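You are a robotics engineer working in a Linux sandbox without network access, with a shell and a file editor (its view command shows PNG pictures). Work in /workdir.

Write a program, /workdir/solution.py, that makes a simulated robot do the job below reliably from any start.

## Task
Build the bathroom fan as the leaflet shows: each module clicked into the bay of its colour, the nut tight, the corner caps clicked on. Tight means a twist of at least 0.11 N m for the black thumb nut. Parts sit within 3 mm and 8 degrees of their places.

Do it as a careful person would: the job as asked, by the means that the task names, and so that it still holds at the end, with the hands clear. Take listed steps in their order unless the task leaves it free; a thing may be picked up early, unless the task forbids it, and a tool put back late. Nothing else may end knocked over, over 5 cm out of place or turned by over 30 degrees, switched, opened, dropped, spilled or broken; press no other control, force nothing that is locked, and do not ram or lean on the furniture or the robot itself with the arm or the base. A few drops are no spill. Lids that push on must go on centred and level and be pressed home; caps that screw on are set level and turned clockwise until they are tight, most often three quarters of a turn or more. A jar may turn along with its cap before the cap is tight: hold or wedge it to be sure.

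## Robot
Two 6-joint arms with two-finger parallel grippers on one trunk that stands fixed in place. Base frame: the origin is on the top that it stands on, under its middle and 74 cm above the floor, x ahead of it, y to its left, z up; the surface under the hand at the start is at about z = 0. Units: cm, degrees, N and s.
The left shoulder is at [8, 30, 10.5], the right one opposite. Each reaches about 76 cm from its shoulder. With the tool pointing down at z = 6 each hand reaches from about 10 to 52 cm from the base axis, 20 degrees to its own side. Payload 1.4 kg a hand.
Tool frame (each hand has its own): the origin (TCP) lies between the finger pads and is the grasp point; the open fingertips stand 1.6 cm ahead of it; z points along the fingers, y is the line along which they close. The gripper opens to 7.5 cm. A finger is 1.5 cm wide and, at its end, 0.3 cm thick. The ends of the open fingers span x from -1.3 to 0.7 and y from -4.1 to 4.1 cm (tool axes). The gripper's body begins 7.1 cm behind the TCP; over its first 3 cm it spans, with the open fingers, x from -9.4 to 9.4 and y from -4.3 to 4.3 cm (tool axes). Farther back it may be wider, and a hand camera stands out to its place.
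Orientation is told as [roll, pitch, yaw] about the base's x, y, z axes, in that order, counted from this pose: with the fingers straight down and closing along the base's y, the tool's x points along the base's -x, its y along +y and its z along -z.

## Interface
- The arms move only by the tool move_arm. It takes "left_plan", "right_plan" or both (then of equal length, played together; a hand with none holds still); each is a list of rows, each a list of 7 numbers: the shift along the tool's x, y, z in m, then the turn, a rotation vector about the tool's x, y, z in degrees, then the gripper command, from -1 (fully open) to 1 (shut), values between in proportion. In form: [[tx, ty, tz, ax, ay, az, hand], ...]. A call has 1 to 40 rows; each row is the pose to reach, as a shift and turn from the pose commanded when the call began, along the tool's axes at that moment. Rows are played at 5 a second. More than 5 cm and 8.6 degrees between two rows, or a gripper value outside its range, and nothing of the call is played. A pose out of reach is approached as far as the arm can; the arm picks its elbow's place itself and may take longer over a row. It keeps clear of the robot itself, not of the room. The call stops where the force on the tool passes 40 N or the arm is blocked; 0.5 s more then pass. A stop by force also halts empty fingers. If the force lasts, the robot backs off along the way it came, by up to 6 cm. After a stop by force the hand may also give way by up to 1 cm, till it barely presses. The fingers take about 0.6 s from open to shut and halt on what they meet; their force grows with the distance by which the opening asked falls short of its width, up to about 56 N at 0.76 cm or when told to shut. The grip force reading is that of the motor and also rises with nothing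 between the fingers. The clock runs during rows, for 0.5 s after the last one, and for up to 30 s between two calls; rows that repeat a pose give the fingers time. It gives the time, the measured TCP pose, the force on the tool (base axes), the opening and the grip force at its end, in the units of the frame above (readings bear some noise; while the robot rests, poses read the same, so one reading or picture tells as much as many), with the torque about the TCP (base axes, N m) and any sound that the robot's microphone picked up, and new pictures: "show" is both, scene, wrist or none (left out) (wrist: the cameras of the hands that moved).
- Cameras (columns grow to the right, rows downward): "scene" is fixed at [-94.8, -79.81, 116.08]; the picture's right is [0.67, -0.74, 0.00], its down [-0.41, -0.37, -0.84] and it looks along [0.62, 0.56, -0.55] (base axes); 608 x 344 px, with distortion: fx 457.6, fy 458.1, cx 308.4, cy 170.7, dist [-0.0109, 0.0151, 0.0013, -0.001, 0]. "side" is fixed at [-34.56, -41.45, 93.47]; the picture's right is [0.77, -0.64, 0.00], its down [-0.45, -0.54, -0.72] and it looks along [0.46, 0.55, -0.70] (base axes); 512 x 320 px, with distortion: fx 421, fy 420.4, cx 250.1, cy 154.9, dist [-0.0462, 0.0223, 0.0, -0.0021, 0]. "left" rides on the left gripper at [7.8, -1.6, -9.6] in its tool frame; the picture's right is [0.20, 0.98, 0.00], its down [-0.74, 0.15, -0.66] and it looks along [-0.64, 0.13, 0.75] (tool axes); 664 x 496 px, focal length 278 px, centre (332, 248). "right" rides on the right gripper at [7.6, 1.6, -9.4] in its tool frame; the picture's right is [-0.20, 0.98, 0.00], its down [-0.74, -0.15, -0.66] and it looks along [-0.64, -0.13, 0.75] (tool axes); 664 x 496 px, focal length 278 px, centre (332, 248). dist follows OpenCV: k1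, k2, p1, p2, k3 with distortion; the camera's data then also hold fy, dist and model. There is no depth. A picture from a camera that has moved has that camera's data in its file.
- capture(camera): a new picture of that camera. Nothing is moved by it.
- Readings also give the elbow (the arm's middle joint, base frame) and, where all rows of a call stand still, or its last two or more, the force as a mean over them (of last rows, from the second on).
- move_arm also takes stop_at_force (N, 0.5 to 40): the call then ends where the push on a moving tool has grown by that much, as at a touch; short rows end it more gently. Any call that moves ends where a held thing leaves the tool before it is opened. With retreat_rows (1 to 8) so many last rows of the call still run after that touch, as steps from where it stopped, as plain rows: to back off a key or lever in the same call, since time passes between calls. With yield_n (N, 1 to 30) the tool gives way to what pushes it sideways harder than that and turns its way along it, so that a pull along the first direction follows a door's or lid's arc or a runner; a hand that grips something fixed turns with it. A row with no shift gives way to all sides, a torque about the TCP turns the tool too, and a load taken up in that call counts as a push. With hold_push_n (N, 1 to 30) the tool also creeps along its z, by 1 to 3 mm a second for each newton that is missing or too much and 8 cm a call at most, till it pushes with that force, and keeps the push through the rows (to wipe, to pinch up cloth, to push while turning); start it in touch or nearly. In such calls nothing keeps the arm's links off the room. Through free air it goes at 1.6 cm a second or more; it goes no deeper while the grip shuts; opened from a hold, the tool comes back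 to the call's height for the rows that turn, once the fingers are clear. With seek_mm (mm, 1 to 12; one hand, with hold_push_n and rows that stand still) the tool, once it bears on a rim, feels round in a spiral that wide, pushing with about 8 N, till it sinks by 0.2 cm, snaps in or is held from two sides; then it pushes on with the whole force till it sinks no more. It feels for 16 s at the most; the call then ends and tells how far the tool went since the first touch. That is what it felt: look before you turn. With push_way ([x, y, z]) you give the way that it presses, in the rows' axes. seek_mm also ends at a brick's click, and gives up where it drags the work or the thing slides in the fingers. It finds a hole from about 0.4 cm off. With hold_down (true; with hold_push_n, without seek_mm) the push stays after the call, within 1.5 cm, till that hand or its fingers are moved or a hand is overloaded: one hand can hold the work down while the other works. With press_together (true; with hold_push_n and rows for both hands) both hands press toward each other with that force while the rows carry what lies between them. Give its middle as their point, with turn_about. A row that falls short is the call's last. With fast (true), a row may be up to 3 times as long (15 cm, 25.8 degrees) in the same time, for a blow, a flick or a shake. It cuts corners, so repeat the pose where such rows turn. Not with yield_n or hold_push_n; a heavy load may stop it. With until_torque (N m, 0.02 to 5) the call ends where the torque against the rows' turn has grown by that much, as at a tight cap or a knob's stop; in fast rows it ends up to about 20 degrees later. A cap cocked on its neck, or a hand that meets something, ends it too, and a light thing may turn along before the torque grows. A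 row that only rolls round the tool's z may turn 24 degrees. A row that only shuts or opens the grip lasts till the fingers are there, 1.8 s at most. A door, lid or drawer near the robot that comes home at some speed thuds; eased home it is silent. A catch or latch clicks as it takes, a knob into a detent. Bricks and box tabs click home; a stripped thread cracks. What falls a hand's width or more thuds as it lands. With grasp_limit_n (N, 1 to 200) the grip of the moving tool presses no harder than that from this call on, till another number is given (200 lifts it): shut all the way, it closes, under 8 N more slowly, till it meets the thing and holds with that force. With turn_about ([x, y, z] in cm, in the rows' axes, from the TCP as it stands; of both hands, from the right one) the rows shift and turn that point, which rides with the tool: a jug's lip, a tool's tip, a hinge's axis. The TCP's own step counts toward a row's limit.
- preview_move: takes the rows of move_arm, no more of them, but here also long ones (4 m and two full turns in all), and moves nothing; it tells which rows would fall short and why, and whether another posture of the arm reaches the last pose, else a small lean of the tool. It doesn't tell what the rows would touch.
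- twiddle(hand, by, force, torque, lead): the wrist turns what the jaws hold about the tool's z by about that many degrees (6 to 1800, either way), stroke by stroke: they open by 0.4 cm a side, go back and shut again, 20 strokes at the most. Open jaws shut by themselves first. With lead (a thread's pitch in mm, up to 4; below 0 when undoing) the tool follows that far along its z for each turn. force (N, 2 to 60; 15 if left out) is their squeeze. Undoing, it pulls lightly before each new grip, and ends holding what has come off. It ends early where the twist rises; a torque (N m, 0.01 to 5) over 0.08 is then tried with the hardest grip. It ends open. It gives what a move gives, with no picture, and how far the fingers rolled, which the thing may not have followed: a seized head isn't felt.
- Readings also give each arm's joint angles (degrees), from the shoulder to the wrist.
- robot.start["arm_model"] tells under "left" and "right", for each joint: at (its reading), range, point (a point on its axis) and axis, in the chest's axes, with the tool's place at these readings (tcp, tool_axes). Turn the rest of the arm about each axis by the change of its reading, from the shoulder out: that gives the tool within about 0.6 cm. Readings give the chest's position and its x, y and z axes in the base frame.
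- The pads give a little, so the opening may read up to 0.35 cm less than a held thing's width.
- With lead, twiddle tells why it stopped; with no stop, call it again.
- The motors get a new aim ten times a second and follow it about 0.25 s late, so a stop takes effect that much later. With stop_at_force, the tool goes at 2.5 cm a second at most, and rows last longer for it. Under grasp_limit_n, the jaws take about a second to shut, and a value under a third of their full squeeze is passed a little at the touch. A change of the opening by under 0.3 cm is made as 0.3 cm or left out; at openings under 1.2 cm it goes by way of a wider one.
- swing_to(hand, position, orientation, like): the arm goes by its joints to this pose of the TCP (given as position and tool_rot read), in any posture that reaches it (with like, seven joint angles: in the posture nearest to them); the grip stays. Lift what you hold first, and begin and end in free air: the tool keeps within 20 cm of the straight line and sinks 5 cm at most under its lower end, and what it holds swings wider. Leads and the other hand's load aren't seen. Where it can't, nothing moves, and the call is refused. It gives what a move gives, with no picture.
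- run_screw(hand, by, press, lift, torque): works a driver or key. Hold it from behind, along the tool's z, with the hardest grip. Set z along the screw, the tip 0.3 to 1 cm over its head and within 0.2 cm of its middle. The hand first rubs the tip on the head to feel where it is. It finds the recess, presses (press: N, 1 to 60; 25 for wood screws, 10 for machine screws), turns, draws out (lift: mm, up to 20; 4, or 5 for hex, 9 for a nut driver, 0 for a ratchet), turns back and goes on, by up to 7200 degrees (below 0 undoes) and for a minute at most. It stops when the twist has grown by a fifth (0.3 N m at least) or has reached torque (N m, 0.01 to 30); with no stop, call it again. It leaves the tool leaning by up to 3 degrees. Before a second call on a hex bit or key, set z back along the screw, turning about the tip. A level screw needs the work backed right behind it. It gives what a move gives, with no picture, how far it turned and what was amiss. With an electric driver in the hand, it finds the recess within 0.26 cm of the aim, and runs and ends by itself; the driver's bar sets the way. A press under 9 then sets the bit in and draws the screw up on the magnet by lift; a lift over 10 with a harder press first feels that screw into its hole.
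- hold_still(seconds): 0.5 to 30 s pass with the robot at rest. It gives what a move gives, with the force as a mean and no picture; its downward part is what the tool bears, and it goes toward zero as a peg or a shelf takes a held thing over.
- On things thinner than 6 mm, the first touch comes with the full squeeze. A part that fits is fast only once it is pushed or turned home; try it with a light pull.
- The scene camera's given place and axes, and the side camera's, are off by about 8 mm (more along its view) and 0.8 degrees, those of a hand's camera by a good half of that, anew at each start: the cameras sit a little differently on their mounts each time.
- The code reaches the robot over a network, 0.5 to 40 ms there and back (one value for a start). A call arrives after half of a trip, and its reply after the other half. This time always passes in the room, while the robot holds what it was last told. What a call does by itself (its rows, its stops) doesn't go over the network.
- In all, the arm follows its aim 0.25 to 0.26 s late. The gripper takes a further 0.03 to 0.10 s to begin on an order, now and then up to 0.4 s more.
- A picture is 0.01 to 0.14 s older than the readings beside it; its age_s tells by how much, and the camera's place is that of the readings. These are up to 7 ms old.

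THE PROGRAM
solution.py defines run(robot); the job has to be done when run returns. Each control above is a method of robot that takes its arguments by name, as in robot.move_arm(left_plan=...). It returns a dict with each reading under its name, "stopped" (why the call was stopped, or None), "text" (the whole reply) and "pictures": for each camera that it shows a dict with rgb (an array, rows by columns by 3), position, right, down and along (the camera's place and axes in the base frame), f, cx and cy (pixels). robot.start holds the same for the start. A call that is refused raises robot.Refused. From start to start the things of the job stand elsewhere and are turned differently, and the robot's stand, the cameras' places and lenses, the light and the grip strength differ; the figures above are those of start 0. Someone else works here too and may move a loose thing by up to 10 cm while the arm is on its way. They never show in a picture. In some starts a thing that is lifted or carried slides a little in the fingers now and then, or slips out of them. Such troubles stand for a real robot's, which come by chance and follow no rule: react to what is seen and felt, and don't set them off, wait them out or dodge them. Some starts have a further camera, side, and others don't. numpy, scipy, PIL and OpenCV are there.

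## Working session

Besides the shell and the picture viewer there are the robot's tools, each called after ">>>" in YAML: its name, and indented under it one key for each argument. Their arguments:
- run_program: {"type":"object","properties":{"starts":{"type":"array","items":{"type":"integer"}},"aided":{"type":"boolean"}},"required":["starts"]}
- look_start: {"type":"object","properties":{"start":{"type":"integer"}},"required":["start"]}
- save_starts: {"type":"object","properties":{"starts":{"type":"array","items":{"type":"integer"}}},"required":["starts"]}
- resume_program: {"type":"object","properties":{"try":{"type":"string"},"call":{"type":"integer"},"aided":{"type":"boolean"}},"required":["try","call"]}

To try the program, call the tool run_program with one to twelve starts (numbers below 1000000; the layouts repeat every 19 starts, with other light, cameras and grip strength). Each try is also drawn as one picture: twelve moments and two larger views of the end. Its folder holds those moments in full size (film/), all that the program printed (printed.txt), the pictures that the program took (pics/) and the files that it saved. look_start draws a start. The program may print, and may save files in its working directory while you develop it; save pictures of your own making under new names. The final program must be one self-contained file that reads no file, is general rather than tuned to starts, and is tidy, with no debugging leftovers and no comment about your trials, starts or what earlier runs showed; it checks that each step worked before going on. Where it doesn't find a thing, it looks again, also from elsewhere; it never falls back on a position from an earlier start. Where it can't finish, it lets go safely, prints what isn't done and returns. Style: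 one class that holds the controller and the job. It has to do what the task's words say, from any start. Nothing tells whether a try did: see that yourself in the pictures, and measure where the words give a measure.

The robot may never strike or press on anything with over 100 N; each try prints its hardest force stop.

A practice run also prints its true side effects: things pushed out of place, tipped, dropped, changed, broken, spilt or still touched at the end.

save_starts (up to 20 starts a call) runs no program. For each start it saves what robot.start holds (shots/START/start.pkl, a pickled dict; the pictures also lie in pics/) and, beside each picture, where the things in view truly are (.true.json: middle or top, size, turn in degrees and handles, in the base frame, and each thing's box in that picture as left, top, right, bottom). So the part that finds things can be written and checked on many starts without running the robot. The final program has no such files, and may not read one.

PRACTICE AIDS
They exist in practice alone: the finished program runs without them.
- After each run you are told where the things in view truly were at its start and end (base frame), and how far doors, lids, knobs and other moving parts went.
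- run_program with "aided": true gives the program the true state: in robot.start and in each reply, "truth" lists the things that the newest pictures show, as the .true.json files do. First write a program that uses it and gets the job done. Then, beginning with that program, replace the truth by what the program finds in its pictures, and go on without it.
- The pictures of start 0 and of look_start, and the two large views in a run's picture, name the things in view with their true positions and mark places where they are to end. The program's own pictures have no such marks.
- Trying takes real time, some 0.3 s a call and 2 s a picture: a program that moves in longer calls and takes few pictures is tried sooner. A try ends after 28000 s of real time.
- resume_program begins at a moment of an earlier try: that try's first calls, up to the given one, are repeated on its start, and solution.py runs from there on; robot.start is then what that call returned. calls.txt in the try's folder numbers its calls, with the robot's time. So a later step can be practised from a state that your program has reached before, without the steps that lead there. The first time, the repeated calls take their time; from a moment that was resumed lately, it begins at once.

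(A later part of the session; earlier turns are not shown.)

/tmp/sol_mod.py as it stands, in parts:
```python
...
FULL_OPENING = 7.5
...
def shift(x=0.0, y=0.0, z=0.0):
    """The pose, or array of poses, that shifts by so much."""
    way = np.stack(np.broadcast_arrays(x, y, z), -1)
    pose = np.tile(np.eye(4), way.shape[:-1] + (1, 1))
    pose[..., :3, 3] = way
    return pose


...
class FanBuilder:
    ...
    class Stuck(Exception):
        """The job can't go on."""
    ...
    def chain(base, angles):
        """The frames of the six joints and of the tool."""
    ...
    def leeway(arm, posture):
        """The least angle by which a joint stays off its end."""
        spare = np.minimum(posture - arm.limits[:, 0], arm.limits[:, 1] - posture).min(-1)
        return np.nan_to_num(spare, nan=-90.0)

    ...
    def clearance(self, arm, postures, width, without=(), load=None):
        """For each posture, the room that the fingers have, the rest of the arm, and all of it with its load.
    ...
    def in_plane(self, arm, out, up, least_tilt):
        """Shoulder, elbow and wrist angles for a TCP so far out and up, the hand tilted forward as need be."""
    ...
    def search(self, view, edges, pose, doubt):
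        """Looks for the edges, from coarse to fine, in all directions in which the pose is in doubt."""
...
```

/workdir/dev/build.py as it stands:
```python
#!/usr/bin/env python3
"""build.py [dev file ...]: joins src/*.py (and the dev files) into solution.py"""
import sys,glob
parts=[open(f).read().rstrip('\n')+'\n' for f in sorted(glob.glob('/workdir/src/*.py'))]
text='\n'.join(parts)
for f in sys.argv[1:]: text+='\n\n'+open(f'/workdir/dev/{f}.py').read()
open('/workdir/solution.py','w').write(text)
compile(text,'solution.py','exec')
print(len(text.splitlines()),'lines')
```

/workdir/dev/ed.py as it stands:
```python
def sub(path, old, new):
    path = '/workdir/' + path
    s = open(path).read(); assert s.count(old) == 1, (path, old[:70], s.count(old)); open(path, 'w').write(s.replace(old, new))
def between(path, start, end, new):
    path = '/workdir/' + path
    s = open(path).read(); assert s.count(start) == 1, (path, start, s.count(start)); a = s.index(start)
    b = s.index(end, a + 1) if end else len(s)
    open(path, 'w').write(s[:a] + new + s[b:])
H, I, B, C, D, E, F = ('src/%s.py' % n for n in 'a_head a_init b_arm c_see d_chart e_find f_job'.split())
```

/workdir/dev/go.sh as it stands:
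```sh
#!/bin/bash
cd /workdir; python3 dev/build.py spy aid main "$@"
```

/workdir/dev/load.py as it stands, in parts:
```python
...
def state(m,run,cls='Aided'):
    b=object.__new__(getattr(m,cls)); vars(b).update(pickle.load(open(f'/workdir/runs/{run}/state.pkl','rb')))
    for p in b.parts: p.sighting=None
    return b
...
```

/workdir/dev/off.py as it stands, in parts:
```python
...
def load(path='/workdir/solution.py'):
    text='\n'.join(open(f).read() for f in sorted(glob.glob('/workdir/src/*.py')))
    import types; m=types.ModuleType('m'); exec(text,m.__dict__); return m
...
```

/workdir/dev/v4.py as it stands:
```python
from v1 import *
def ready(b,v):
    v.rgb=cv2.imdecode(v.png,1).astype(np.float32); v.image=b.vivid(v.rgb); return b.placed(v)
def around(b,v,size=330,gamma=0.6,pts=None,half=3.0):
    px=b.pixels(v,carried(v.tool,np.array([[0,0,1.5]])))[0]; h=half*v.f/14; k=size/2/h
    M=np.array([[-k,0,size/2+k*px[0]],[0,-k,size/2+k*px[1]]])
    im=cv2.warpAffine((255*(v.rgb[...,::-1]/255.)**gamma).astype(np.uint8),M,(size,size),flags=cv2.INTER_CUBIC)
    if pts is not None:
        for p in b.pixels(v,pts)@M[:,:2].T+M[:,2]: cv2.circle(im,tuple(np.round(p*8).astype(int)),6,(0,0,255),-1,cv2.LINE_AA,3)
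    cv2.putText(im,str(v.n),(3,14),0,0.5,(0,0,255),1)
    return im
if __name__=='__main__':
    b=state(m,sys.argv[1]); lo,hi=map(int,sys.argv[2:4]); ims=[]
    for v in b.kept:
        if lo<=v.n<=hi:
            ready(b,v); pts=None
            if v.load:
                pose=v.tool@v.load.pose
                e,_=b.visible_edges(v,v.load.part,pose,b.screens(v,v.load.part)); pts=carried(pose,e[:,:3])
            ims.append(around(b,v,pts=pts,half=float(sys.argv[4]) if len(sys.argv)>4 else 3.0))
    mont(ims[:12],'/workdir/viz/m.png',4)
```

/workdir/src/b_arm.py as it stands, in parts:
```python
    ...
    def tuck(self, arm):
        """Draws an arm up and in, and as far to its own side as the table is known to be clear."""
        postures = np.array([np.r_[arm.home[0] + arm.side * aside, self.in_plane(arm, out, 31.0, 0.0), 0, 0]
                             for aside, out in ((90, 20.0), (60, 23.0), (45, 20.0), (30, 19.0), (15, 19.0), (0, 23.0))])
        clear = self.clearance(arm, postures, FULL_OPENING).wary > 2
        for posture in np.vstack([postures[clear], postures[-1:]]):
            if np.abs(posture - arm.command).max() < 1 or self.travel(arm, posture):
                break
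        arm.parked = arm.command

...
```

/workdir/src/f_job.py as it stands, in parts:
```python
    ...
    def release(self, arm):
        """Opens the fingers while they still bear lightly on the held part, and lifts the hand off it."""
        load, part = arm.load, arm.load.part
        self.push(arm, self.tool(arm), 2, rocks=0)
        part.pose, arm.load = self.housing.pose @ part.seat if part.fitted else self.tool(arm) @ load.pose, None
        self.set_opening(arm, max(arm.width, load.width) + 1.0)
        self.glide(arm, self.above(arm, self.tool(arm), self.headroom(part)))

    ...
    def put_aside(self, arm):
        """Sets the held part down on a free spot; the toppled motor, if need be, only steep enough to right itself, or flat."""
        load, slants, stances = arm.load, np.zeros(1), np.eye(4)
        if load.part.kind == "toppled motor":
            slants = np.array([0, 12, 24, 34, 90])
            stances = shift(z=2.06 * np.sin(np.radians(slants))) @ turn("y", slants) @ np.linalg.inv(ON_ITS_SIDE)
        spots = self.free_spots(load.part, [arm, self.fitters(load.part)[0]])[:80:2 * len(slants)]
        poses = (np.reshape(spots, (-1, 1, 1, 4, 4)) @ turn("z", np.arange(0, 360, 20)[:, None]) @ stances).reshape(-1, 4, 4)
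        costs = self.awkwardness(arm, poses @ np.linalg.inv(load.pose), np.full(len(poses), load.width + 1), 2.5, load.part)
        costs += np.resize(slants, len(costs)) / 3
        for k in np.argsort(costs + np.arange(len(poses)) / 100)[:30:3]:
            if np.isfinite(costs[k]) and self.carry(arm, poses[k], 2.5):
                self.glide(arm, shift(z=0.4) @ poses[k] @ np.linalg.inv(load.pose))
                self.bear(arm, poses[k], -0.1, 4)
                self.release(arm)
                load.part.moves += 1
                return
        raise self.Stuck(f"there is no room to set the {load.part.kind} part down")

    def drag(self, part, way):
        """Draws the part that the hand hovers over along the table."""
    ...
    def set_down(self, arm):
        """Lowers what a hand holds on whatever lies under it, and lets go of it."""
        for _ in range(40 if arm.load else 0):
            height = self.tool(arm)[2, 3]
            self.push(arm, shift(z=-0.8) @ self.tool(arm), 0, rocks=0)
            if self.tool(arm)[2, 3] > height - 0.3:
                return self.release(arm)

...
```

```bash
cd /workdir; cat > dev/parks.py <<'EOF'
import pickle,sys,glob,numpy as np,re
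rows=[]
for d in sorted(sum([glob.glob(f'/workdir/runs/{r}_start*') for r in sys.argv[1:]],[])):
    try: log=pickle.load(open(d+'/log.pkl','rb'))
    except Exception: continue
    s=int(re.search(r'start(\d+)',d).group(1)); out={'left':[],'right':[]}
    for n,(name,kw,r) in enumerate(log):
        if isinstance(r,str) or 'left_position' not in r: continue
        for a in out:
            p=r[a+'_position']; j=r[a+'_joint angles']
            if abs(p[2]-31)<1.2 and j[1]<-15 and abs(j[6])<2:
                k=round(j[0])
                if not out[a] or abs(out[a][-1][1]-k)>3: out[a].append((n,k))
    rows.append((s%19,s,out))
for l,s,o in sorted(rows,key=lambda r:r[:2]): print(l,s,'L',o['left'],'R',o['right'])
EOF
python3 dev/parks.py 047 048 051
```

```text
0 171 L [(3, -90)] R [(6, 12)]
0 190 L [(3, 1), (638, -88)] R [(6, 12)]
0 209 L [(3, -90)] R [(6, 12)]
1 172 L [(3, 0), (435, -88)] R [(6, 12)]
1 191 L [(3, -89)] R [(6, 12)]
1 210 L [(3, -89)] R [(6, 12)]
2 173 L [(3, -90)] R [(6, 12)]
3 174 L [(3, -89)] R [(6, 11)]
4 175 L [(3, -89)] R [(6, 12)]
5 176 L [(3, 1)] R [(6, 12)]
5 214 L [(3, 1)] R [(6, 12)]
6 177 L [(3, -89)] R [(6, 12)]
7 178 L [(3, -90)] R [(6, 12)]
8 179 L [(3, -89)] R [(6, -2), (10, -17)]
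9 180 L [(3, 0)] R [(6, -59)]
9 199 L [(3, 1)] R [(6, -59)]
10 181 L [(3, -89)] R [(6, 12)]
10 200 L [(3, -89)] R [(6, 12)]
11 182 L [(3, 0)] R [(6, 1)]
11 201 L [(3, 0)] R [(6, 0)]
11 220 L [(3, 0)] R [(6, 1)]
12 183 L [(3, -89)] R [(6, 12)]
13 184 L [(3, -89)] R [(6, 13)]
14 185 L [(3, -89)] R [(6, 12)]
14 204 L [(3, -90)] R [(6, 12)]
15 186 L [(3, -89)] R [(6, 12)]
15 205 L [(3, -90)] R [(6, 12)]
16 168 L [(3, -90)] R [(6, 12)]
16 187 L [(3, -90)] R [(6, 12)]
16 206 L [(3, -89)] R [(6, 12)]
17 169 L [(3, -90)] R [(6, 12)]
17 188 L [(3, -88)] R [(6, 12)]
17 207 L [(3, -90)] R [(6, 12)]
18 170 L [(3, -90)] R [(6, 12)]
18 189 L [(3, -89)] R [(6, 11)]
18 208 L [(3, -89)] R [(6, 12)]
```

```bash
cd /workdir; cp -r src src_051; cd dev; python3 - <<'EOF'
from ed import *
sub(B,"self.in_plane(arm, out, 31.0, 0.0)","self.in_plane(arm, out, 44.0, 0.0)")
sub(F,'''                self.release(arm)
                load.part.moves += 1
                return
        raise self.Stuck(f"there is no room to set the {load.part.kind} part down")
''','''                self.release(arm)
                break
        else:
            self.set_down(arm)
        load.part.moves += 1
''')
EOF
cat > /tmp/t2.py <<'EOF'
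import sys; sys.path.insert(0,'/workdir/dev')
from v4 import *
np.set_printoptions(precision=1,suppress=True,linewidth=200)
for run in ('051_start214','051_start207','051_start199','051_start220'):
  b=state(m,run)
  for R in b.arms:
    for aside,out in ((90, 20.0), (60, 23.0), (45, 20.0), (30, 19.0), (15, 19.0), (0, 23.0)):
        s=''
        for up in (31.,44.):
            p=np.r_[R.home[0]+R.side*aside,b.in_plane(R,float(out),float(up),0.0),0,0]
            fr=b.chain(R.base,p)
            c=b.clearance(R,p[None],FULL_OPENING)
            s+=' | %s wary %.1f all %.1f lee %.0f'%(p[:4],c.wary[0],c.all[0],b.leeway(R,p))
        print(run[-3:],R.name,aside,s)
EOF
python3 /tmp/t2.py; sed -n 293,320p ../src/f_job.py
```

```text
214 left 90  | [ 89.5 -28.1  86.3  79.8] wary -9.3 all 9.1 lee 8 | [ 89.5 -25.6  60.8  78.8] wary -6.9 all 9.1 lee 9
214 left 60  | [ 59.5 -20.3  81.1  80.2] wary -12.3 all 9.2 lee 8 | [ 59.5 -18.1  54.8  80.4] wary -9.3 all 9.1 lee 8
214 left 45  | [ 44.5 -28.1  86.3  79.8] wary -8.6 all 9.1 lee 8 | [ 44.5 -25.6  60.8  78.8] wary -6.0 all 9.1 lee 9
214 left 30  | [ 29.5 -29.7  86.7  81. ] wary -7.6 all 9.0 lee 7 | [ 29.5 -26.6  60.5  80.2] wary -5.1 all 9.1 lee 8
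214 left 15  | [ 14.5 -29.7  86.7  81. ] wary -4.2 all 9.0 lee 7 | [ 14.5 -26.6  60.5  80.2] wary -3.0 all 9.1 lee 8
214 left 0  | [ -0.5 -20.3  81.1  80.2] wary 1.1 all 9.2 lee 8 | [ -0.5 -18.1  54.8  80.4] wary 1.1 all 9.1 lee 8
214 right 90  | [-78.2 -28.1  86.3  79.8] wary -9.2 all 9.1 lee 8 | [-78.2 -25.6  60.8  78.8] wary -6.7 all 9.1 lee 9
214 right 60  | [-48.2 -20.3  81.1  80.2] wary -12.5 all 9.2 lee 8 | [-48.2 -18.1  54.8  80.4] wary -9.5 all 9.1 lee 8
214 right 45  | [-33.2 -28.1  86.3  79.8] wary -9.0 all 9.1 lee 8 | [-33.2 -25.6  60.8  78.8] wary -6.6 all 9.1 lee 9
214 right 30  | [-18.2 -29.7  86.7  81. ] wary -8.1 all 7.7 lee 7 | [-18.2 -26.6  60.5  80.2] wary -5.9 all 9.1 lee 8
214 right 15  | [ -3.2 -29.7  86.7  81. ] wary -8.2 all 3.4 lee 7 | [ -3.2 -26.6  60.5  80.2] wary -5.9 all 9.1 lee 8
214 right 0  | [ 11.8 -20.3  81.1  80.2] wary -7.2 all 0.6 lee 8 | [ 11.8 -18.1  54.8  80.4] wary -7.3 all 9.1 lee 8
207 left 90  | [ 89.5 -28.1  86.3  79.8] wary 6.0 all 8.9 lee 8 | [ 89.5 -25.6  60.8  78.8] wary 5.7 all 9.1 lee 9
207 left 60  | [ 59.5 -20.3  81.1  80.2] wary 4.2 all 9.2 lee 8 | [ 59.5 -18.1  54.8  80.4] wary 4.9 all 9.1 lee 8
207 left 45  | [ 44.5 -28.1  86.3  79.8] wary 0.5 all 8.9 lee 8 | [ 44.5 -25.6  60.8  78.8] wary 1.2 all 9.0 lee 9
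207 left 30  | [ 29.5 -29.7  86.7  81. ] wary -1.5 all 8.8 lee 7 | [ 29.5 -26.6  60.5  80.2] wary -0.9 all 9.0 lee 8
207 left 15  | [ 14.5 -29.7  86.7  81. ] wary -1.7 all 8.8 lee 7 | [ 14.5 -26.6  60.5  80.2] wary -1.0 all 9.0 lee 8
207 left 0  | [ -0.5 -20.3  81.1  80.2] wary 2.1 all 9.2 lee 8 | [ -0.5 -18.1  54.8  80.4] wary 2.8 all 9.1 lee 8
207 right 90  | [-77.9 -28.1  86.3  79.8] wary -9.1 all 9.2 lee 8 | [-77.9 -25.6  60.8  78.8] wary -6.6 all 9.1 lee 9
207 right 60  | [-47.9 -20.3  81.1  80.2] wary -12.3 all 9.2 lee 8 | [-47.9 -18.1  54.8  80.4] wary -9.4 all 9.1 lee 8
207 right 45  | [-32.9 -28.1  86.3  79.8] wary -8.2 all 9.2 lee 8 | [-32.9 -25.6  60.8  78.8] wary -5.6 all 9.1 lee 9
207 right 30  | [-17.9 -29.7  86.7  81. ] wary -3.2 all 9.0 lee 7 | [-17.9 -26.6  60.5  80.2] wary -1.9 all 9.1 lee 8
207 right 15  | [ -2.9 -29.7  86.7  81. ] wary -1.1 all 9.0 lee 7 | [ -2.9 -26.6  60.5  80.2] wary -0.2 all 9.1 lee 8
207 right 0  | [ 12.1 -20.3  81.1  80.2] wary 2.9 all 9.2 lee 8 | [ 12.1 -18.1  54.8  80.4] wary 3.7 all 9.1 lee 8
199 left 90  | [ 89.5 -28.1  86.3  79.8] wary -9.3 all 9.2 lee 8 | [ 89.5 -25.6  60.8  78.8] wary -7.1 all 9.1 lee 9
199 left 60  | [ 59.5 -20.3  81.1  80.2] wary -12.5 all 9.2 lee 8 | [ 59.5 -18.1  54.8  80.4] wary -9.5 all 9.1 lee 8
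199 left 45  | [ 44.5 -28.1  86.3  79.8] wary -9.0 all 9.2 lee 8 | [ 44.5 -25.6  60.8  78.8] wary -6.4 all 9.1 lee 9
199 left 30  | [ 29.5 -29.7  86.7  81. ] wary -8.2 all 9.0 lee 7 | [ 29.5 -26.6  60.5  80.2] wary -5.7 all 9.1 lee 8
199 left 15  | [ 14.5 -29.7  86.7  81. ] wary -8.0 all 9.0 lee 7 | [ 14.5 -26.6  60.5  80.2] wary -5.8 all 9.1 lee 8
199 left 0  | [ -0.5 -20.3  81.1  80.2] wary -12.8 all 9.2 lee 8 | [ -0.5 -18.1  54.8  80.4] wary -9.8 all 9.1 lee 8
199 right 90  | [-148.8  -28.1   86.3   79.8] wary -8.2 all 7.4 lee -1 | [-148.8  -25.6   60.8   78.8] wary -5.6 all 7.7 lee -1
199 right 60  | [-118.8  -20.3   81.1   80.2] wary -12.1 all 8.5 lee 8 | [-118.8  -18.1   54.8   80.4] wary -8.8 all 8.7 lee 8
199 right 45  | [-103.8  -28.1   86.3   79.8] wary -8.5 all 8.2 lee 8 | [-103.8  -25.6   60.8   78.8] wary -6.0 all 8.4 lee 9
199 right 30  | [-88.8 -29.7  86.7  81. ] wary -7.9 all 8.6 lee 7 | [-88.8 -26.6  60.5  80.2] wary -5.4 all 8.6 lee 8
199 right 15  | [-73.8 -29.7  86.7  81. ] wary -5.4 all 8.6 lee 7 | [-73.8 -26.6  60.5  80.2] wary -3.3 all 8.8 lee 8
199 right 0  | [-58.8 -20.3  81.1  80.2] wary -0.8 all 9.1 lee 8 | [-58.8 -18.1  54.8  80.4] wary -0.9 all 9.0 lee 8
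220 left 90  | [ 89.6 -28.1  86.3  79.8] wary -9.2 all 8.9 lee 8 | [ 89.6 -25.6  60.8  78.8] wary -6.7 all 9.0 lee 9
220 left 60  | [ 59.6 -20.3  81.1  80.2] wary -12.4 all 9.2 lee 8 | [ 59.6 -18.1  54.8  80.4] wary -9.4 all 9.1 lee 8
220 left 45  | [ 44.6 -28.1  86.3  79.8] wary -8.9 all 8.9 lee 8 | [ 44.6 -25.6  60.8  78.8] wary -6.4 all 9.0 lee 9
220 left 30  | [ 29.6 -29.7  86.7  81. ] wary -8.1 all 8.7 lee 7 | [ 29.6 -26.6  60.5  80.2] wary -5.3 all 9.0 lee 8
220 left 15  | [ 14.6 -29.7  86.7  81. ] wary -3.9 all 8.7 lee 7 | [ 14.6 -26.6  60.5  80.2] wary -2.8 all 9.0 lee 8
220 left 0  | [ -0.4 -20.3  81.1  80.2] wary 1.4 all 9.2 lee 8 | [ -0.4 -18.1  54.8  80.4] wary 1.5 all 9.1 lee 8
220 right 90  | [-89.5 -28.1  86.3  79.8] wary -8.9 all 9.1 lee 8 | [-89.5 -25.6  60.8  78.8] wary -6.6 all 9.1 lee 9
220 right 60  | [-59.5 -20.3  81.1  80.2] wary -12.1 all 9.2 lee 8 | [-59.5 -18.1  54.8  80.4] wary -9.0 all 9.1 lee 8
220 right 45  | [-44.5 -28.1  86.3  79.8] wary -6.8 all 9.1 lee 8 | [-44.5 -25.6  60.8  78.8] wary -4.0 all 9.1 lee 9
220 right 30  | [-29.5 -29.7  86.7  81. ] wary -2.4 all 9.0 lee 7 | [-29.5 -26.6  60.5  80.2] wary -0.3 all 9.1 lee 8
220 right 15  | [-14.5 -29.7  86.7  81. ] wary -0.5 all 9.0 lee 7 | [-14.5 -26.6  60.5  80.2] wary 0.3 all 9.1 lee 8
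220 right 0  | [  0.5 -20.3  81.1  80.2] wary 3.4 all 9.2 lee 8 | [  0.5 -18.1  54.8  80.4] wary 4.3 all 9.1 lee 8

    # ------------------------------------------------------------------ putting in

    def push(self, arm, pose, force, rocks=6, circle=0.0, swivel=0.0, stride=0.35):
        """Bears straight down with about that force on what stops the tool at that pose.

        Meanwhile the tool rocks for so many rows, goes round in widening circles and swivels.
        """
        posture = self.posture_for(arm, pose)
        if self.leeway(arm, posture) < -3:
            raise self.Setback("a pose is out of reach")
        point = (pose @ arm.load.pose)[:3, 3] if arm.load else pose[:3, 3] + 1.5 * pose[:3, 2]
        jacobian = self.jacobian(arm, posture, point)
        forces = force + min(force, FRICTION) * (STIFFNESS > 20)
        goal = posture + arm.trim - np.degrees(np.degrees(jacobian[2]) / 100 * forces / STIFFNESS)
        quiver, inverse = 0.6 * self.quiver(arm, posture, point), np.linalg.pinv(jacobian, rcond=1e-4)
        rows = [row + quiver * (-1) ** k * bool(rocks) for k, row in enumerate(self.in_rows(arm, [arm.command, goal], stride))]
        for k in range(rocks):
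            radius, angle = circle * min(1, 0.3 + 1.2 * k / rocks), 2 * np.pi * k / 11
            twist = [radius * np.cos(angle), radius * np.sin(angle), 0, 0, 0, swivel * np.sin(k)]
            rows.append(goal + (quiver * (-1) ** k + inverse @ twist) * min(1, (rocks - k) / 6))
        return self.play(arm, self.within_limits(arm, np.array(rows + [goal])))

    def bear(self, arm, goal, height, force, **motion):
        """Pushes the held part down on what stops it so high over its goal, and tells how high it is then."""
        if self.push(arm, goal @ shift(z=height) @ np.linalg.inv(arm.load.pose), force, **motion)["halted"]:
            raise self.Setback("the hand was stopped")
        return np.linalg.solve(goal, self.tool(arm) @ arm.load.pose)[2, 3]
```

```bash
cd /workdir/dev; cat > /tmp/t3.py <<'EOF'
import sys; sys.path.insert(0,'/workdir/dev')
from v4 import *
np.set_printoptions(precision=1,suppress=True,linewidth=200)
for run in ('051_start214','051_start207','051_start200'):
  b=state(m,run)
  for R in b.arms:
    for up in (31.,44.):
        p=np.r_[R.home[0],b.in_plane(R,23.,float(up),0.0),0,0]
        path=np.linspace(R.home,p,9)
        T=b.chain(shift(z=R.base[2,3]),path*[0,1,1,1,1,1])[-1]
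        print(run[-3:],R.name,up,' '.join('%.1f/%.0f'%(t[0,3],t[2,3]) for t in T))
EOF
python3 /tmp/t3.py; cat off.py | head -30
```

```text
214 left 31.0 33.6/11 33.1/14 32.4/17 31.4/20 30.1/22 28.6/25 26.9/27 25.0/29 23.0/31
214 left 44.0 33.6/11 34.3/15 34.5/20 34.0/24 33.0/28 31.4/33 29.2/37 26.3/40 23.0/44
214 right 31.0 33.7/12 33.1/15 32.3/18 31.3/20 30.0/23 28.5/25 26.8/27 25.0/29 23.0/31
214 right 44.0 33.7/12 34.3/16 34.3/20 33.9/24 32.8/29 31.2/33 29.0/37 26.3/41 23.0/44
207 left 31.0 33.6/12 33.0/15 32.2/18 31.2/20 29.9/23 28.5/25 26.8/27 25.0/29 23.0/31
207 left 44.0 33.6/12 34.2/16 34.3/20 33.8/24 32.7/29 31.1/33 29.0/37 26.2/41 23.0/44
207 right 31.0 33.8/13 33.2/16 32.3/18 31.2/21 29.9/23 28.4/25 26.8/27 24.9/29 23.0/31
207 right 44.0 33.8/13 34.3/17 34.3/21 33.7/25 32.7/29 31.0/33 28.9/37 26.2/41 23.0/44
200 left 31.0 33.7/12 33.2/15 32.3/18 31.3/20 30.0/23 28.5/25 26.8/27 25.0/29 23.0/31
200 left 44.0 33.7/12 34.3/16 34.3/20 33.8/25 32.8/29 31.1/33 29.0/37 26.2/41 23.0/44
200 right 31.0 33.8/13 33.2/16 32.3/18 31.2/21 29.9/23 28.4/25 26.8/27 24.9/29 23.0/31
200 right 44.0 33.8/13 34.3/17 34.3/21 33.7/25 32.7/29 31.0/33 28.9/37 26.2/41 23.0/44
"""offline replay of a final-build run from its pictures"""
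import sys,glob,json,pickle,importlib.util,numpy as np,cv2
np.set_printoptions(precision=2,suppress=True,linewidth=200)
def load(path='/workdir/solution.py'):
    text='\n'.join(open(f).read() for f in sorted(glob.glob('/workdir/src/*.py')))
    import types; m=types.ModuleType('m'); exec(text,m.__dict__); return m
m=load()
def builder(start):
    r=m.Record(start=pickle.load(open(f'/workdir/shots/{start}/start.pkl','rb')))
    return m.FanBuilder(r)
def view(b,run,n,width=7.5):
    f=glob.glob(f'/workdir/runs/{run}/pics/{n:03d}_*.json')[0]; a=f.split('_')[-1][:-5]
    arm=b.arms[a=='right']; j=json.load(open(f))
    j['rgb']=cv2.imread(f[:-5]+'.png')[...,::-1]
    arm.posture=b.joints_for(np.linalg.inv(arm.base)@b.stated_camera(j)@np.linalg.inv(arm.mount)); arm.width=width
    return b.view_of(arm,{'pictures':{a:j}})
```

```bash
cd /workdir; dev/go.sh job
```

```text
2167 lines
```

>>> run_program:
  starts: [214,233,239,218,226,224,228,229,219,225,211,212]

```text
start 214: the program ran to its end; ended at 1271 s after 645 calls; force stops 0; side effects: none; picture: runs/052_start214/film.png
truly, at the start (base frame, cm): fan motor middle [41.9, 17.9, 3.6], turned -4.0 degrees; grey impeller middle [58.2, 11.9, 1.2], turned 118.0 degrees; fan grille middle [57.7, -9.8, 1.9], turned 106.0 degrees; green timer module middle [21.4, 14.5, 0.9], turned 44.0 degrees; orange terminal block middle [29.8, -16.4, 0.9], turned -96.0 degrees; black capacitor middle [48.3, 5.0, 0.9], turned 67.0 degrees; blue damp sensor middle [4.5, 12.6, 0.9], turned -131.0 degrees; black thumb nut middle [11.8, 11.8, 0.7], turned 9.0 degrees; grey corner cap middle [4.3, -8.2, 0.7], turned -164.0 degrees; grey corner cap middle [40.2, -9.0, 0.7], turned 107.0 degrees; grey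 corner cap middle [21.6, 1.4, 0.7], turned -103.0 degrees; grey corner cap middle [16.2, 24.3, 0.7], turned -117.0 degrees; leaflet middle [37.3, -34.8, 13.3], turned -178.0 degrees; fan housing middle [35.0, 3.5, 5.9], turned 180.0 degrees
truly, at the end (base frame, cm): fan motor middle [34.9, 3.5, 5.4], turned -2.0 degrees; grey impeller middle [35.0, 3.4, 6.7], turned 116.0 degrees; fan grille middle [35.0, 3.5, 9.5], turned -180.0 degrees; green timer module middle [35.0, -2.7, 8.3], turned 0.0 degrees; orange terminal block middle [34.9, 9.6, 8.3], turned 0.0 degrees; blue damp sensor middle [28.8, 3.5, 8.3], turned -180.0 degrees; grey corner cap middle [28.3, 10.1, 10.5], turned -14.0 degrees; grey corner cap middle [41.6, -3.1, 10.5], turned -15.0 degrees; grey corner cap middle [28.4, -3.1, 10.5], turned 77.0 degrees; grey corner cap middle [41.5, 10.1, 10.5], turned -26.0 degrees; leaflet middle [37.3, -34.8, 13.3], turned -178.0 degrees
DONE t=1270

start 233: the program ran to its end; ended at 1242 s after 624 calls; force stops 0; side effects: none; picture: runs/052_start233/film.png
truly, at the start (base frame, cm): fan motor middle [41.9, 17.9, 3.6], turned -4.0 degrees; grey impeller middle [58.2, 11.9, 1.2], turned 118.0 degrees; fan grille middle [57.7, -9.8, 1.9], turned 106.0 degrees; green timer module middle [21.4, 14.5, 0.9], turned 44.0 degrees; orange terminal block middle [29.8, -16.4, 0.9], turned -96.0 degrees; black capacitor middle [48.3, 5.0, 0.9], turned 67.0 degrees; blue damp sensor middle [4.5, 12.6, 0.9], turned -131.0 degrees; black thumb nut middle [11.8, 11.8, 0.7], turned 9.0 degrees; grey corner cap middle [4.3, -8.2, 0.7], turned -164.0 degrees; grey corner cap middle [40.2, -9.0, 0.7], turned 107.0 degrees; grey corner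 cap middle [21.6, 1.4, 0.7], turned -103.0 degrees; grey corner cap middle [16.2, 24.3, 0.7], turned -117.0 degrees; leaflet middle [37.3, -34.8, 13.3], turned -178.0 degrees; fan housing middle [35.0, 3.5, 5.9], turned 180.0 degrees
truly, at the end (base frame, cm): fan motor middle [34.9, 3.5, 5.4], turned -2.0 degrees; grey impeller middle [35.0, 3.3, 6.7], turned 123.0 degrees; fan grille middle [34.9, 3.5, 9.5], turned -180.0 degrees; green timer module middle [34.9, -2.7, 8.3], turned -1.0 degrees; blue damp sensor middle [28.8, 3.4, 8.3], turned 180.0 degrees; black thumb nut middle [34.9, 3.5, 8.6], turned 132.0 degrees; grey corner cap middle [28.3, -3.2, 10.5], turned 167.0 degrees; grey corner cap middle [28.3, 10.0, 10.5], turned 136.0 degrees; grey corner cap middle [41.5, 10.0, 10.5], turned -106.0 degrees; grey corner cap middle [41.5, -3.2, 10.5], turned -26.0 degrees; leaflet middle [37.3, -34.8, 13.3], turned -178.0 degrees
DONE t=1242

start 239: the program ran to its end; ended at 1216 s after 630 calls; force stops 0; side effects: none; picture: runs/052_start239/film.png
truly, at the start (base frame, cm): fan motor middle [44.3, 19.3, 3.6], turned 59.0 degrees; grey impeller middle [51.2, 16.6, 1.2], turned -158.0 degrees; fan grille middle [58.8, -4.8, 1.9], turned -170.0 degrees; green timer module middle [37.4, 16.4, 0.9], turned -43.0 degrees; orange terminal block middle [8.0, -2.8, 0.9], turned -108.0 degrees; black capacitor middle [30.8, -10.1, 0.9], turned 7.0 degrees; blue damp sensor middle [1.9, 9.3, 0.9], turned 100.0 degrees; black thumb nut middle [23.6, 21.2, 0.7], turned 52.0 degrees; grey corner cap middle [41.4, -11.0, 0.7], turned 165.0 degrees; grey corner cap middle [16.9, -17.2, 0.7], turned 131.0 degrees; grey corner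 cap middle [25.5, -13.1, 0.7], turned 65.0 degrees; grey corner cap middle [15.8, 19.8, 0.7], turned 139.0 degrees; fan housing middle [35.0, 3.5, 5.9], turned -180.0 degrees
truly, at the end (base frame, cm): fan motor middle [34.9, 3.5, 5.4], turned -2.0 degrees; grey impeller middle [35.1, 3.5, 6.7], turned 170.0 degrees; fan grille middle [34.9, 3.5, 9.5], turned -180.0 degrees; green timer module middle [34.9, -2.6, 8.3], turned -1.0 degrees; orange terminal block middle [34.9, 9.7, 8.3], turned -1.0 degrees; black capacitor middle [41.1, 3.5, 8.3], turned 1.0 degrees; blue damp sensor middle [28.8, 3.5, 8.3], turned 0.0 degrees; black thumb nut middle [34.9, 3.5, 8.6], turned 10.0 degrees; grey corner cap middle [41.5, 10.1, 10.5], turned -167.0 degrees; grey corner cap middle [41.5, -3.1, 10.5], turned -136.0 degrees; grey corner cap middle [28.3, 10.1, 10.5], turned 92.0 degrees; grey corner cap middle [28.3, -3.1, 10.5], turned 136.0 degrees
DONE t=1216

start 218: the program ran to its end; ended at 1315 s after 678 calls; force stops 0; side effects: none; picture: runs/052_start218/film.png
truly, at the start (base frame, cm): fan motor middle [53.2, -36.2, 3.6], turned 152.0 degrees; grey impeller middle [55.3, -62.8, 1.2], turned 67.0 degrees; fan grille middle [33.2, -52.5, 1.9], turned -43.0 degrees; green timer module middle [20.8, -13.2, 0.9], turned 178.0 degrees; orange terminal block middle [39.0, -17.7, 0.9], turned 36.0 degrees; black capacitor middle [33.0, -16.5, 0.9], turned -42.0 degrees; blue damp sensor middle [12.4, -20.8, 0.9], turned 22.0 degrees; black thumb nut middle [12.4, -34.4, 0.7], turned -91.0 degrees; grey corner cap middle [26.3, -14.8, 0.7], turned -145.0 degrees; grey corner cap middle [14.8, -15.0, 0.7], turned 142.0 degrees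; grey corner cap middle [24.4, -9.1, 0.7], turned -22.0 degrees; grey corner cap middle [29.5, -6.7, 0.7], turned 128.0 degrees; leaflet middle [1.3, -53.2, 13.3], turned 134.0 degrees; fan housing middle [27.2, -29.3, 5.9], turned 135.0 degrees
truly, at the end (base frame, cm): fan motor middle [27.3, -29.4, 5.4], turned 133.0 degrees; grey impeller middle [27.3, -29.5, 6.7], turned 111.0 degrees; fan grille middle [27.3, -29.3, 9.5], turned -45.0 degrees; green timer module middle [22.9, -33.7, 8.3], turned 135.0 degrees; orange terminal block middle [31.6, -25.0, 8.3], turned -45.0 degrees; black capacitor middle [31.6, -33.7, 8.3], turned -45.0 degrees; grey corner cap middle [27.2, -20.1, 10.5], turned -130.0 degrees; grey corner cap middle [17.9, -29.4, 10.5], turned 96.0 degrees; grey corner cap middle [27.2, -38.7, 10.5], turned -98.0 degrees; grey corner cap middle [36.6, -29.4, 10.5], turned 83.0 degrees; leaflet middle [1.3, -53.2, 13.3], turned 134.0 degrees; fan housing middle [27.2, -29.4, 5.9], turned 135.0 degrees
DONE t=1315

start 226: the program ran to its end; ended at 1219 s after 636 calls; force stops 0; side effects: none; picture: runs/052_start226/film.png
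truly, at the start (base frame, cm): fan motor middle [13.7, 46.5, 3.6], turned -21.0 degrees; grey impeller middle [20.7, 66.9, 1.2], turned 53.0 degrees; fan grille middle [27.0, 48.5, 1.9], turned -89.0 degrees; green timer module middle [19.7, -12.7, 0.9], turned -13.0 degrees; orange terminal block middle [15.5, 4.8, 0.9], turned 5.0 degrees; black capacitor middle [11.6, 23.3, 0.9], turned 16.0 degrees; blue damp sensor middle [41.7, 24.6, 0.9], turned 9.0 degrees; black thumb nut middle [25.1, -12.7, 0.7], turned 14.0 degrees; grey corner cap middle [31.2, -10.6, 0.7], turned -51.0 degrees; grey corner cap middle [41.6, 34.5, 0.7], turned -1.0 degrees; grey corner cap middle [42.2, 20.5, 0.7], turned -157.0 degrees; grey corner cap middle [24.7, 5.5, 0.7], turned -63.0 degrees; fan carton middle [52.0, -27.0, 8.5], turned -99.0 degrees; fan housing middle [26.5, 25.0, 5.9], turned -90.0 degrees; leaflet middle [58.8, 29.6, 13.3], turned -100.0 degrees
truly, at the end (base frame, cm): fan motor middle [26.4, 25.0, 5.4], turned -92.0 degrees; grey impeller middle [26.3, 25.0, 6.7], turned -40.0 degrees; fan grille middle [26.5, 24.9, 9.5], turned -180.0 degrees; green timer module middle [32.6, 25.0, 8.3], turned -90.0 degrees; black capacitor middle [26.4, 31.1, 8.3], turned 90.0 degrees; grey corner cap middle [33.0, 31.6, 10.5], turned 130.0 degrees; grey corner cap middle [33.0, 18.4, 10.5], turned -31.0 degrees; grey corner cap middle [19.8, 18.4, 10.5], turned -97.0 degrees; fan carton middle [52.0, -27.0, 8.5], turned -99.0 degrees
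DONE t=1220

start 224: the program ran to its end; ended at 1266 s after 648 calls; force stops 0; side effects: none; picture: runs/052_start224/film.png
truly, at the start (base frame, cm): fan motor middle [16.0, 47.2, 3.6], turned 169.0 degrees; grey impeller middle [24.6, 67.5, 1.2], turned 178.0 degrees; fan grille middle [33.9, 47.7, 1.9], turned -64.0 degrees; green timer module middle [29.6, -4.4, 0.9], turned -41.0 degrees; orange terminal block middle [45.1, -6.4, 0.9], turned -93.0 degrees; black capacitor middle [9.4, 18.0, 0.9], turned -149.0 degrees; blue damp sensor middle [32.7, 10.5, 0.9], turned -165.0 degrees; black thumb nut middle [22.9, -2.2, 0.7], turned -72.0 degrees; grey corner cap middle [15.9, 24.5, 0.7], turned 177.0 degrees; grey corner cap middle [31.5, 6.4, 0.7], turned -10.0 degrees; grey corner cap middle [24.2, 11.1, 0.7], turned 27.0 degrees; grey corner cap middle [22.6, 1.9, 0.7], turned -155.0 degrees; fan carton middle [52.1, -26.9, 8.5], turned -99.0 degrees; fan housing middle [26.5, 25.0, 5.9], turned -90.0 degrees; leaflet middle [58.8, 23.3, 13.3], turned -93.0 degrees
truly, at the end (base frame, cm): fan motor middle [26.5, 25.0, 5.4], turned 87.0 degrees; grey impeller middle [26.5, 24.9, 6.7], turned 84.0 degrees; fan grille middle [26.6, 25.1, 9.5], turned -90.0 degrees; green timer module middle [32.7, 25.0, 8.3], turned -92.0 degrees; orange terminal block middle [20.4, 25.0, 8.3], turned -90.0 degrees; grey corner cap middle [33.1, 31.6, 10.5], turned -153.0 degrees; grey corner cap middle [19.9, 31.7, 10.5], turned 48.0 degrees; grey corner cap middle [33.1, 18.4, 10.5], turned 117.0 degrees; grey corner cap middle [19.9, 18.5, 10.5], turned -127.0 degrees; fan carton middle [52.1, -26.9, 8.5], turned -99.0 degrees
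DONE t=1266

start 228: the program ran to its end; ended at 1396 s after 677 calls; force stops 0; side effects: none; picture: runs/052_start228/film.png
truly, at the start (base frame, cm): fan motor middle [15.5, 42.9, 3.6], turned 175.0 degrees; grey impeller middle [20.5, 63.3, 1.2], turned 104.0 degrees; fan grille middle [32.7, 47.2, 1.9], turned -83.0 degrees; green timer module middle [18.1, -9.2, 0.9], turned -92.0 degrees; orange terminal block middle [30.6, 6.7, 0.9], turned 16.0 degrees; black capacitor middle [11.6, 6.5, 0.9], turned -110.0 degrees; blue damp sensor middle [29.2, -12.7, 0.9], turned -71.0 degrees; black thumb nut middle [7.8, 16.1, 0.7], turned 176.0 degrees; grey corner cap middle [18.1, 6.4, 0.7], turned -106.0 degrees; grey corner cap middle [26.0, 1.7, 0.7], turned 71.0 degrees; grey corner cap middle [30.5, 2.7, 0.7], turned -82.0 degrees; grey corner cap middle [28.5, 11.9, 0.7], turned 161.0 degrees; fan carton middle [52.0, -27.0, 8.5], turned -99.0 degrees; fan housing middle [26.5, 25.0, 5.9], turned -90.0 degrees; leaflet middle [57.6, 18.7, 13.3], turned -103.0 degrees
truly, at the end (base frame, cm): fan motor middle [26.5, 25.0, 5.4], turned 88.0 degrees; grey impeller middle [26.4, 25.0, 6.7], turned 9.0 degrees; fan grille middle [26.5, 25.1, 9.5], turned -90.0 degrees; green timer module middle [32.7, 25.0, 8.3], turned -91.0 degrees; orange terminal block middle [20.4, 25.1, 8.3], turned 89.0 degrees; blue damp sensor middle [26.5, 18.9, 8.3], turned 91.0 degrees; grey corner cap middle [33.1, 31.6, 10.5], turned -45.0 degrees; grey corner cap middle [19.9, 18.5, 10.5], turned 72.0 degrees; grey corner cap middle [33.1, 18.4, 10.5], turned 100.0 degrees
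DONE t=1396

start 229: the program ran to its end; ended at 1323 s after 663 calls; force stops 0; side effects: none; picture: runs/052_start229/film.png
truly, at the start (base frame, cm): fan motor middle [12.3, 14.4, 3.6], turned 134.0 degrees; grey impeller middle [22.3, 70.7, 1.2], turned -177.0 degrees; fan grille middle [26.6, 51.1, 1.9], turned -76.0 degrees; green timer module middle [42.0, 33.9, 0.9], turned -145.0 degrees; orange terminal block middle [32.8, 5.2, 0.9], turned -164.0 degrees; black capacitor middle [39.6, 5.2, 0.9], turned 2.0 degrees; blue damp sensor middle [0.5, 19.5, 0.9], turned -130.0 degrees; black thumb nut middle [37.7, 12.1, 0.7], turned 112.0 degrees; grey corner cap middle [39.8, 0.0, 0.7], turned 98.0 degrees; grey corner cap middle [14.3, -1.0, 0.7], turned 162.0 degrees; grey corner cap middle [25.8, 3.0, 0.7], turned 105.0 degrees; grey corner cap middle [13.7, 8.1, 0.7], turned 164.0 degrees; fan carton middle [52.0, -27.0, 8.5], turned -99.0 degrees; fan housing middle [26.5, 25.0, 5.9], turned -90.0 degrees; leaflet middle [58.7, 24.0, 13.3], turned -96.0 degrees
truly, at the end (base frame, cm): fan motor middle [26.5, 25.0, 5.4], turned 87.0 degrees; grey impeller middle [26.4, 25.0, 6.7], turned 31.0 degrees; fan grille middle [26.6, 25.1, 9.5], turned -90.0 degrees; green timer module middle [32.7, 25.0, 8.3], turned 88.0 degrees; black capacitor middle [26.5, 31.2, 8.3], turned 89.0 degrees; blue damp sensor middle [26.5, 18.9, 8.3], turned -91.0 degrees; grey corner cap middle [33.1, 18.4, 10.5], turned 158.0 degrees; grey corner cap middle [19.9, 18.4, 10.5], turned -168.0 degrees; grey corner cap middle [33.2, 31.6, 10.5], turned -136.0 degrees; fan carton middle [52.0, -27.0, 8.5], turned -99.0 degrees
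DONE t=1323

start 219: the program ran to its end; ended at 1200 s after 618 calls; force stops 0; side effects: none; picture: runs/052_start219/film.png
truly, at the start (base frame, cm): fan motor middle [40.5, 26.4, 3.6], turned 70.0 degrees; grey impeller middle [12.8, 59.6, 1.2], turned 46.0 degrees; fan grille middle [32.7, 46.1, 1.9], turned -119.0 degrees; green timer module middle [39.3, 16.7, 0.9], turned 51.0 degrees; orange terminal block middle [38.3, -0.9, 0.9], turned 36.0 degrees; black capacitor middle [29.2, 9.8, 0.9], turned -111.0 degrees; blue damp sensor middle [20.2, 5.6, 0.9], turned -122.0 degrees; black thumb nut middle [35.7, 11.6, 0.7], turned -165.0 degrees; grey corner cap middle [11.0, 4.5, 0.7], turned 154.0 degrees; grey corner cap middle [19.9, -14.5, 0.7], turned 101.0 degrees; grey corner cap middle [43.5, -10.2, 0.7], turned 68.0 degrees; grey corner cap middle [48.1, 6.0, 0.7], turned 162.0 degrees; fan carton middle [52.0, -27.0, 8.5], turned -99.0 degrees; fan housing middle [26.5, 25.0, 5.9], turned -90.0 degrees; leaflet middle [62.0, 34.1, 13.3], turned -88.0 degrees
truly, at the end (base frame, cm): fan motor middle [26.5, 25.0, 5.4], turned -93.0 degrees; grey impeller middle [26.4, 25.1, 6.7], turned -47.0 degrees; fan grille middle [26.5, 24.9, 9.5], turned 180.0 degrees; green timer module middle [32.6, 25.0, 8.3], turned -91.0 degrees; black capacitor middle [26.5, 31.1, 8.3], turned -91.0 degrees; grey corner cap middle [33.1, 31.5, 10.5], turned 100.0 degrees; grey corner cap middle [33.1, 18.3, 10.5], turned 98.0 degrees; grey corner cap middle [19.9, 18.4, 10.5], turned 161.0 degrees; fan carton middle [52.0, -27.0, 8.5], turned -99.0 degrees
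DONE t=1200

start 225: the program ran to its end; ended at 1167 s after 618 calls; force stops 0; side effects: none; picture: runs/052_start225/film.png
truly, at the start (base frame, cm): fan motor middle [43.4, 24.6, 3.6], turned -70.0 degrees; grey impeller middle [19.7, 51.3, 1.2], turned 151.0 degrees; fan grille middle [40.8, 46.6, 1.9], turned 90.0 degrees; green timer module middle [47.3, 10.3, 0.9], turned 117.0 degrees; orange terminal block middle [18.7, 1.1, 0.9], turned 176.0 degrees; blue damp sensor middle [28.4, 6.5, 0.9], turned 129.0 degrees; black thumb nut middle [13.0, 12.6, 0.7], turned 141.0 degrees; grey corner cap middle [15.9, -10.5, 0.7], turned -89.0 degrees; grey corner cap middle [23.0, 8.6, 0.7], turned 46.0 degrees; grey corner cap middle [39.8, 17.4, 0.7], turned 90.0 degrees; grey corner cap middle [48.0, 4.0, 0.7], turned 42.0 degrees; fan carton middle [52.0, -27.0, 8.5], turned -99.0 degrees; fan housing middle [26.5, 25.0, 5.9], turned -90.0 degrees; leaflet middle [62.6, 18.6, 13.3], turned -89.0 degrees
truly, at the end (base frame, cm): fan motor middle [26.5, 25.0, 5.4], turned -92.0 degrees; grey impeller middle [26.5, 24.9, 6.7], turned 87.0 degrees; fan grille middle [26.6, 25.0, 9.5], turned 90.0 degrees; green timer module middle [32.7, 25.1, 8.3], turned 91.0 degrees; grey corner cap middle [33.1, 18.5, 10.5], turned -27.0 degrees; grey corner cap middle [19.9, 18.5, 10.5], turned 31.0 degrees; grey corner cap middle [33.1, 31.7, 10.5], turned 101.0 degrees; fan carton middle [52.0, -27.0, 8.5], turned -99.0 degrees
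DONE t=1166

start 211: the program ran to its end; ended at 1248 s after 655 calls; force stops 0; side effects: none; picture: runs/052_start211/film.png
truly, at the start (base frame, cm): fan motor middle [15.8, 53.5, 3.6], turned -52.0 degrees; grey impeller middle [31.3, 62.2, 1.2], turned 151.0 degrees; fan grille middle [31.7, 46.1, 1.9], turned -92.0 degrees; green timer module middle [12.1, 13.5, 0.9], turned -39.0 degrees; orange terminal block middle [22.6, -14.6, 0.9], turned 123.0 degrees; black capacitor middle [28.3, 8.7, 0.9], turned 29.0 degrees; blue damp sensor middle [37.8, -8.2, 0.9], turned -156.0 degrees; black thumb nut middle [20.9, 0.3, 0.7], turned 5.0 degrees; grey corner cap middle [41.8, 23.7, 0.7], turned 30.0 degrees; grey corner cap middle [33.7, 13.4, 0.7], turned -75.0 degrees; grey corner cap middle [12.3, 26.0, 0.7], turned -25.0 degrees; grey corner cap middle [37.7, 11.3, 0.7], turned -82.0 degrees; fan carton middle [52.0, -27.0, 8.5], turned -99.0 degrees; fan housing middle [26.5, 25.0, 5.9], turned -90.0 degrees; leaflet middle [56.8, 24.8, 13.3], turned -87.0 degrees
truly, at the end (base frame, cm): fan motor middle [26.5, 25.0, 5.4], turned -92.0 degrees; grey impeller middle [26.5, 24.9, 6.7], turned 114.0 degrees; fan grille middle [26.5, 25.0, 9.5], turned 180.0 degrees; orange terminal block middle [20.3, 25.0, 8.3], turned 90.0 degrees; black capacitor middle [26.5, 31.2, 8.3], turned 90.0 degrees; blue damp sensor middle [26.4, 18.9, 8.3], turned -90.0 degrees; grey corner cap middle [19.9, 31.6, 10.5], turned 117.0 degrees; grey corner cap middle [19.8, 18.4, 10.5], turned 166.0 degrees; grey corner cap middle [33.1, 31.6, 10.5], turned -175.0 degrees; grey corner cap middle [33.0, 18.4, 10.5], turned 8.0 degrees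; fan carton middle [52.0, -27.0, 8.5], turned -99.0 degrees
DONE t=1248

start 212: the program ran to its end; ended at 1124 s after 604 calls; force stops 0; side effects: none; picture: runs/052_start212/film.png
truly, at the start (base frame, cm): grey impeller middle [23.3, 57.9, 1.2], turned 55.0 degrees; fan grille middle [40.6, 49.0, 1.9], turned -6.0 degrees; green timer module middle [23.8, 8.9, 0.9], turned 21.0 degrees; orange terminal block middle [38.2, 4.2, 0.9], turned 93.0 degrees; black capacitor middle [42.5, 18.5, 0.9], turned -95.0 degrees; blue damp sensor middle [21.4, 1.0, 0.9], turned 27.0 degrees; black thumb nut middle [37.1, 11.7, 0.7], turned 70.0 degrees; grey corner cap middle [39.8, -12.5, 0.7], turned 24.0 degrees; grey corner cap middle [38.7, 22.6, 0.7], turned 89.0 degrees; grey corner cap middle [36.4, -8.7, 0.7], turned 159.0 degrees; grey corner cap middle [27.3, -6.8, 0.7], turned 41.0 degrees; fan carton middle [52.1, -27.0, 8.5], turned -99.0 degrees; fan housing middle [26.5, 25.0, 5.9], turned -90.0 degrees; leaflet middle [62.0, 27.1, 13.3], turned -90.0 degrees
truly, at the end (base frame, cm): grey impeller middle [26.4, 25.1, 6.7], turned -40.0 degrees; fan grille middle [26.5, 25.0, 9.5], turned 0.0 degrees; green timer module middle [32.6, 25.0, 8.3], turned -89.0 degrees; grey corner cap middle [33.1, 31.6, 10.5], turned 83.0 degrees; grey corner cap middle [19.8, 18.4, 10.5], turned -141.0 degrees; grey corner cap middle [33.0, 18.4, 10.5], turned 70.0 degrees; fan carton middle [52.1, -27.0, 8.5], turned -99.0 degrees
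DONE t=1124
```

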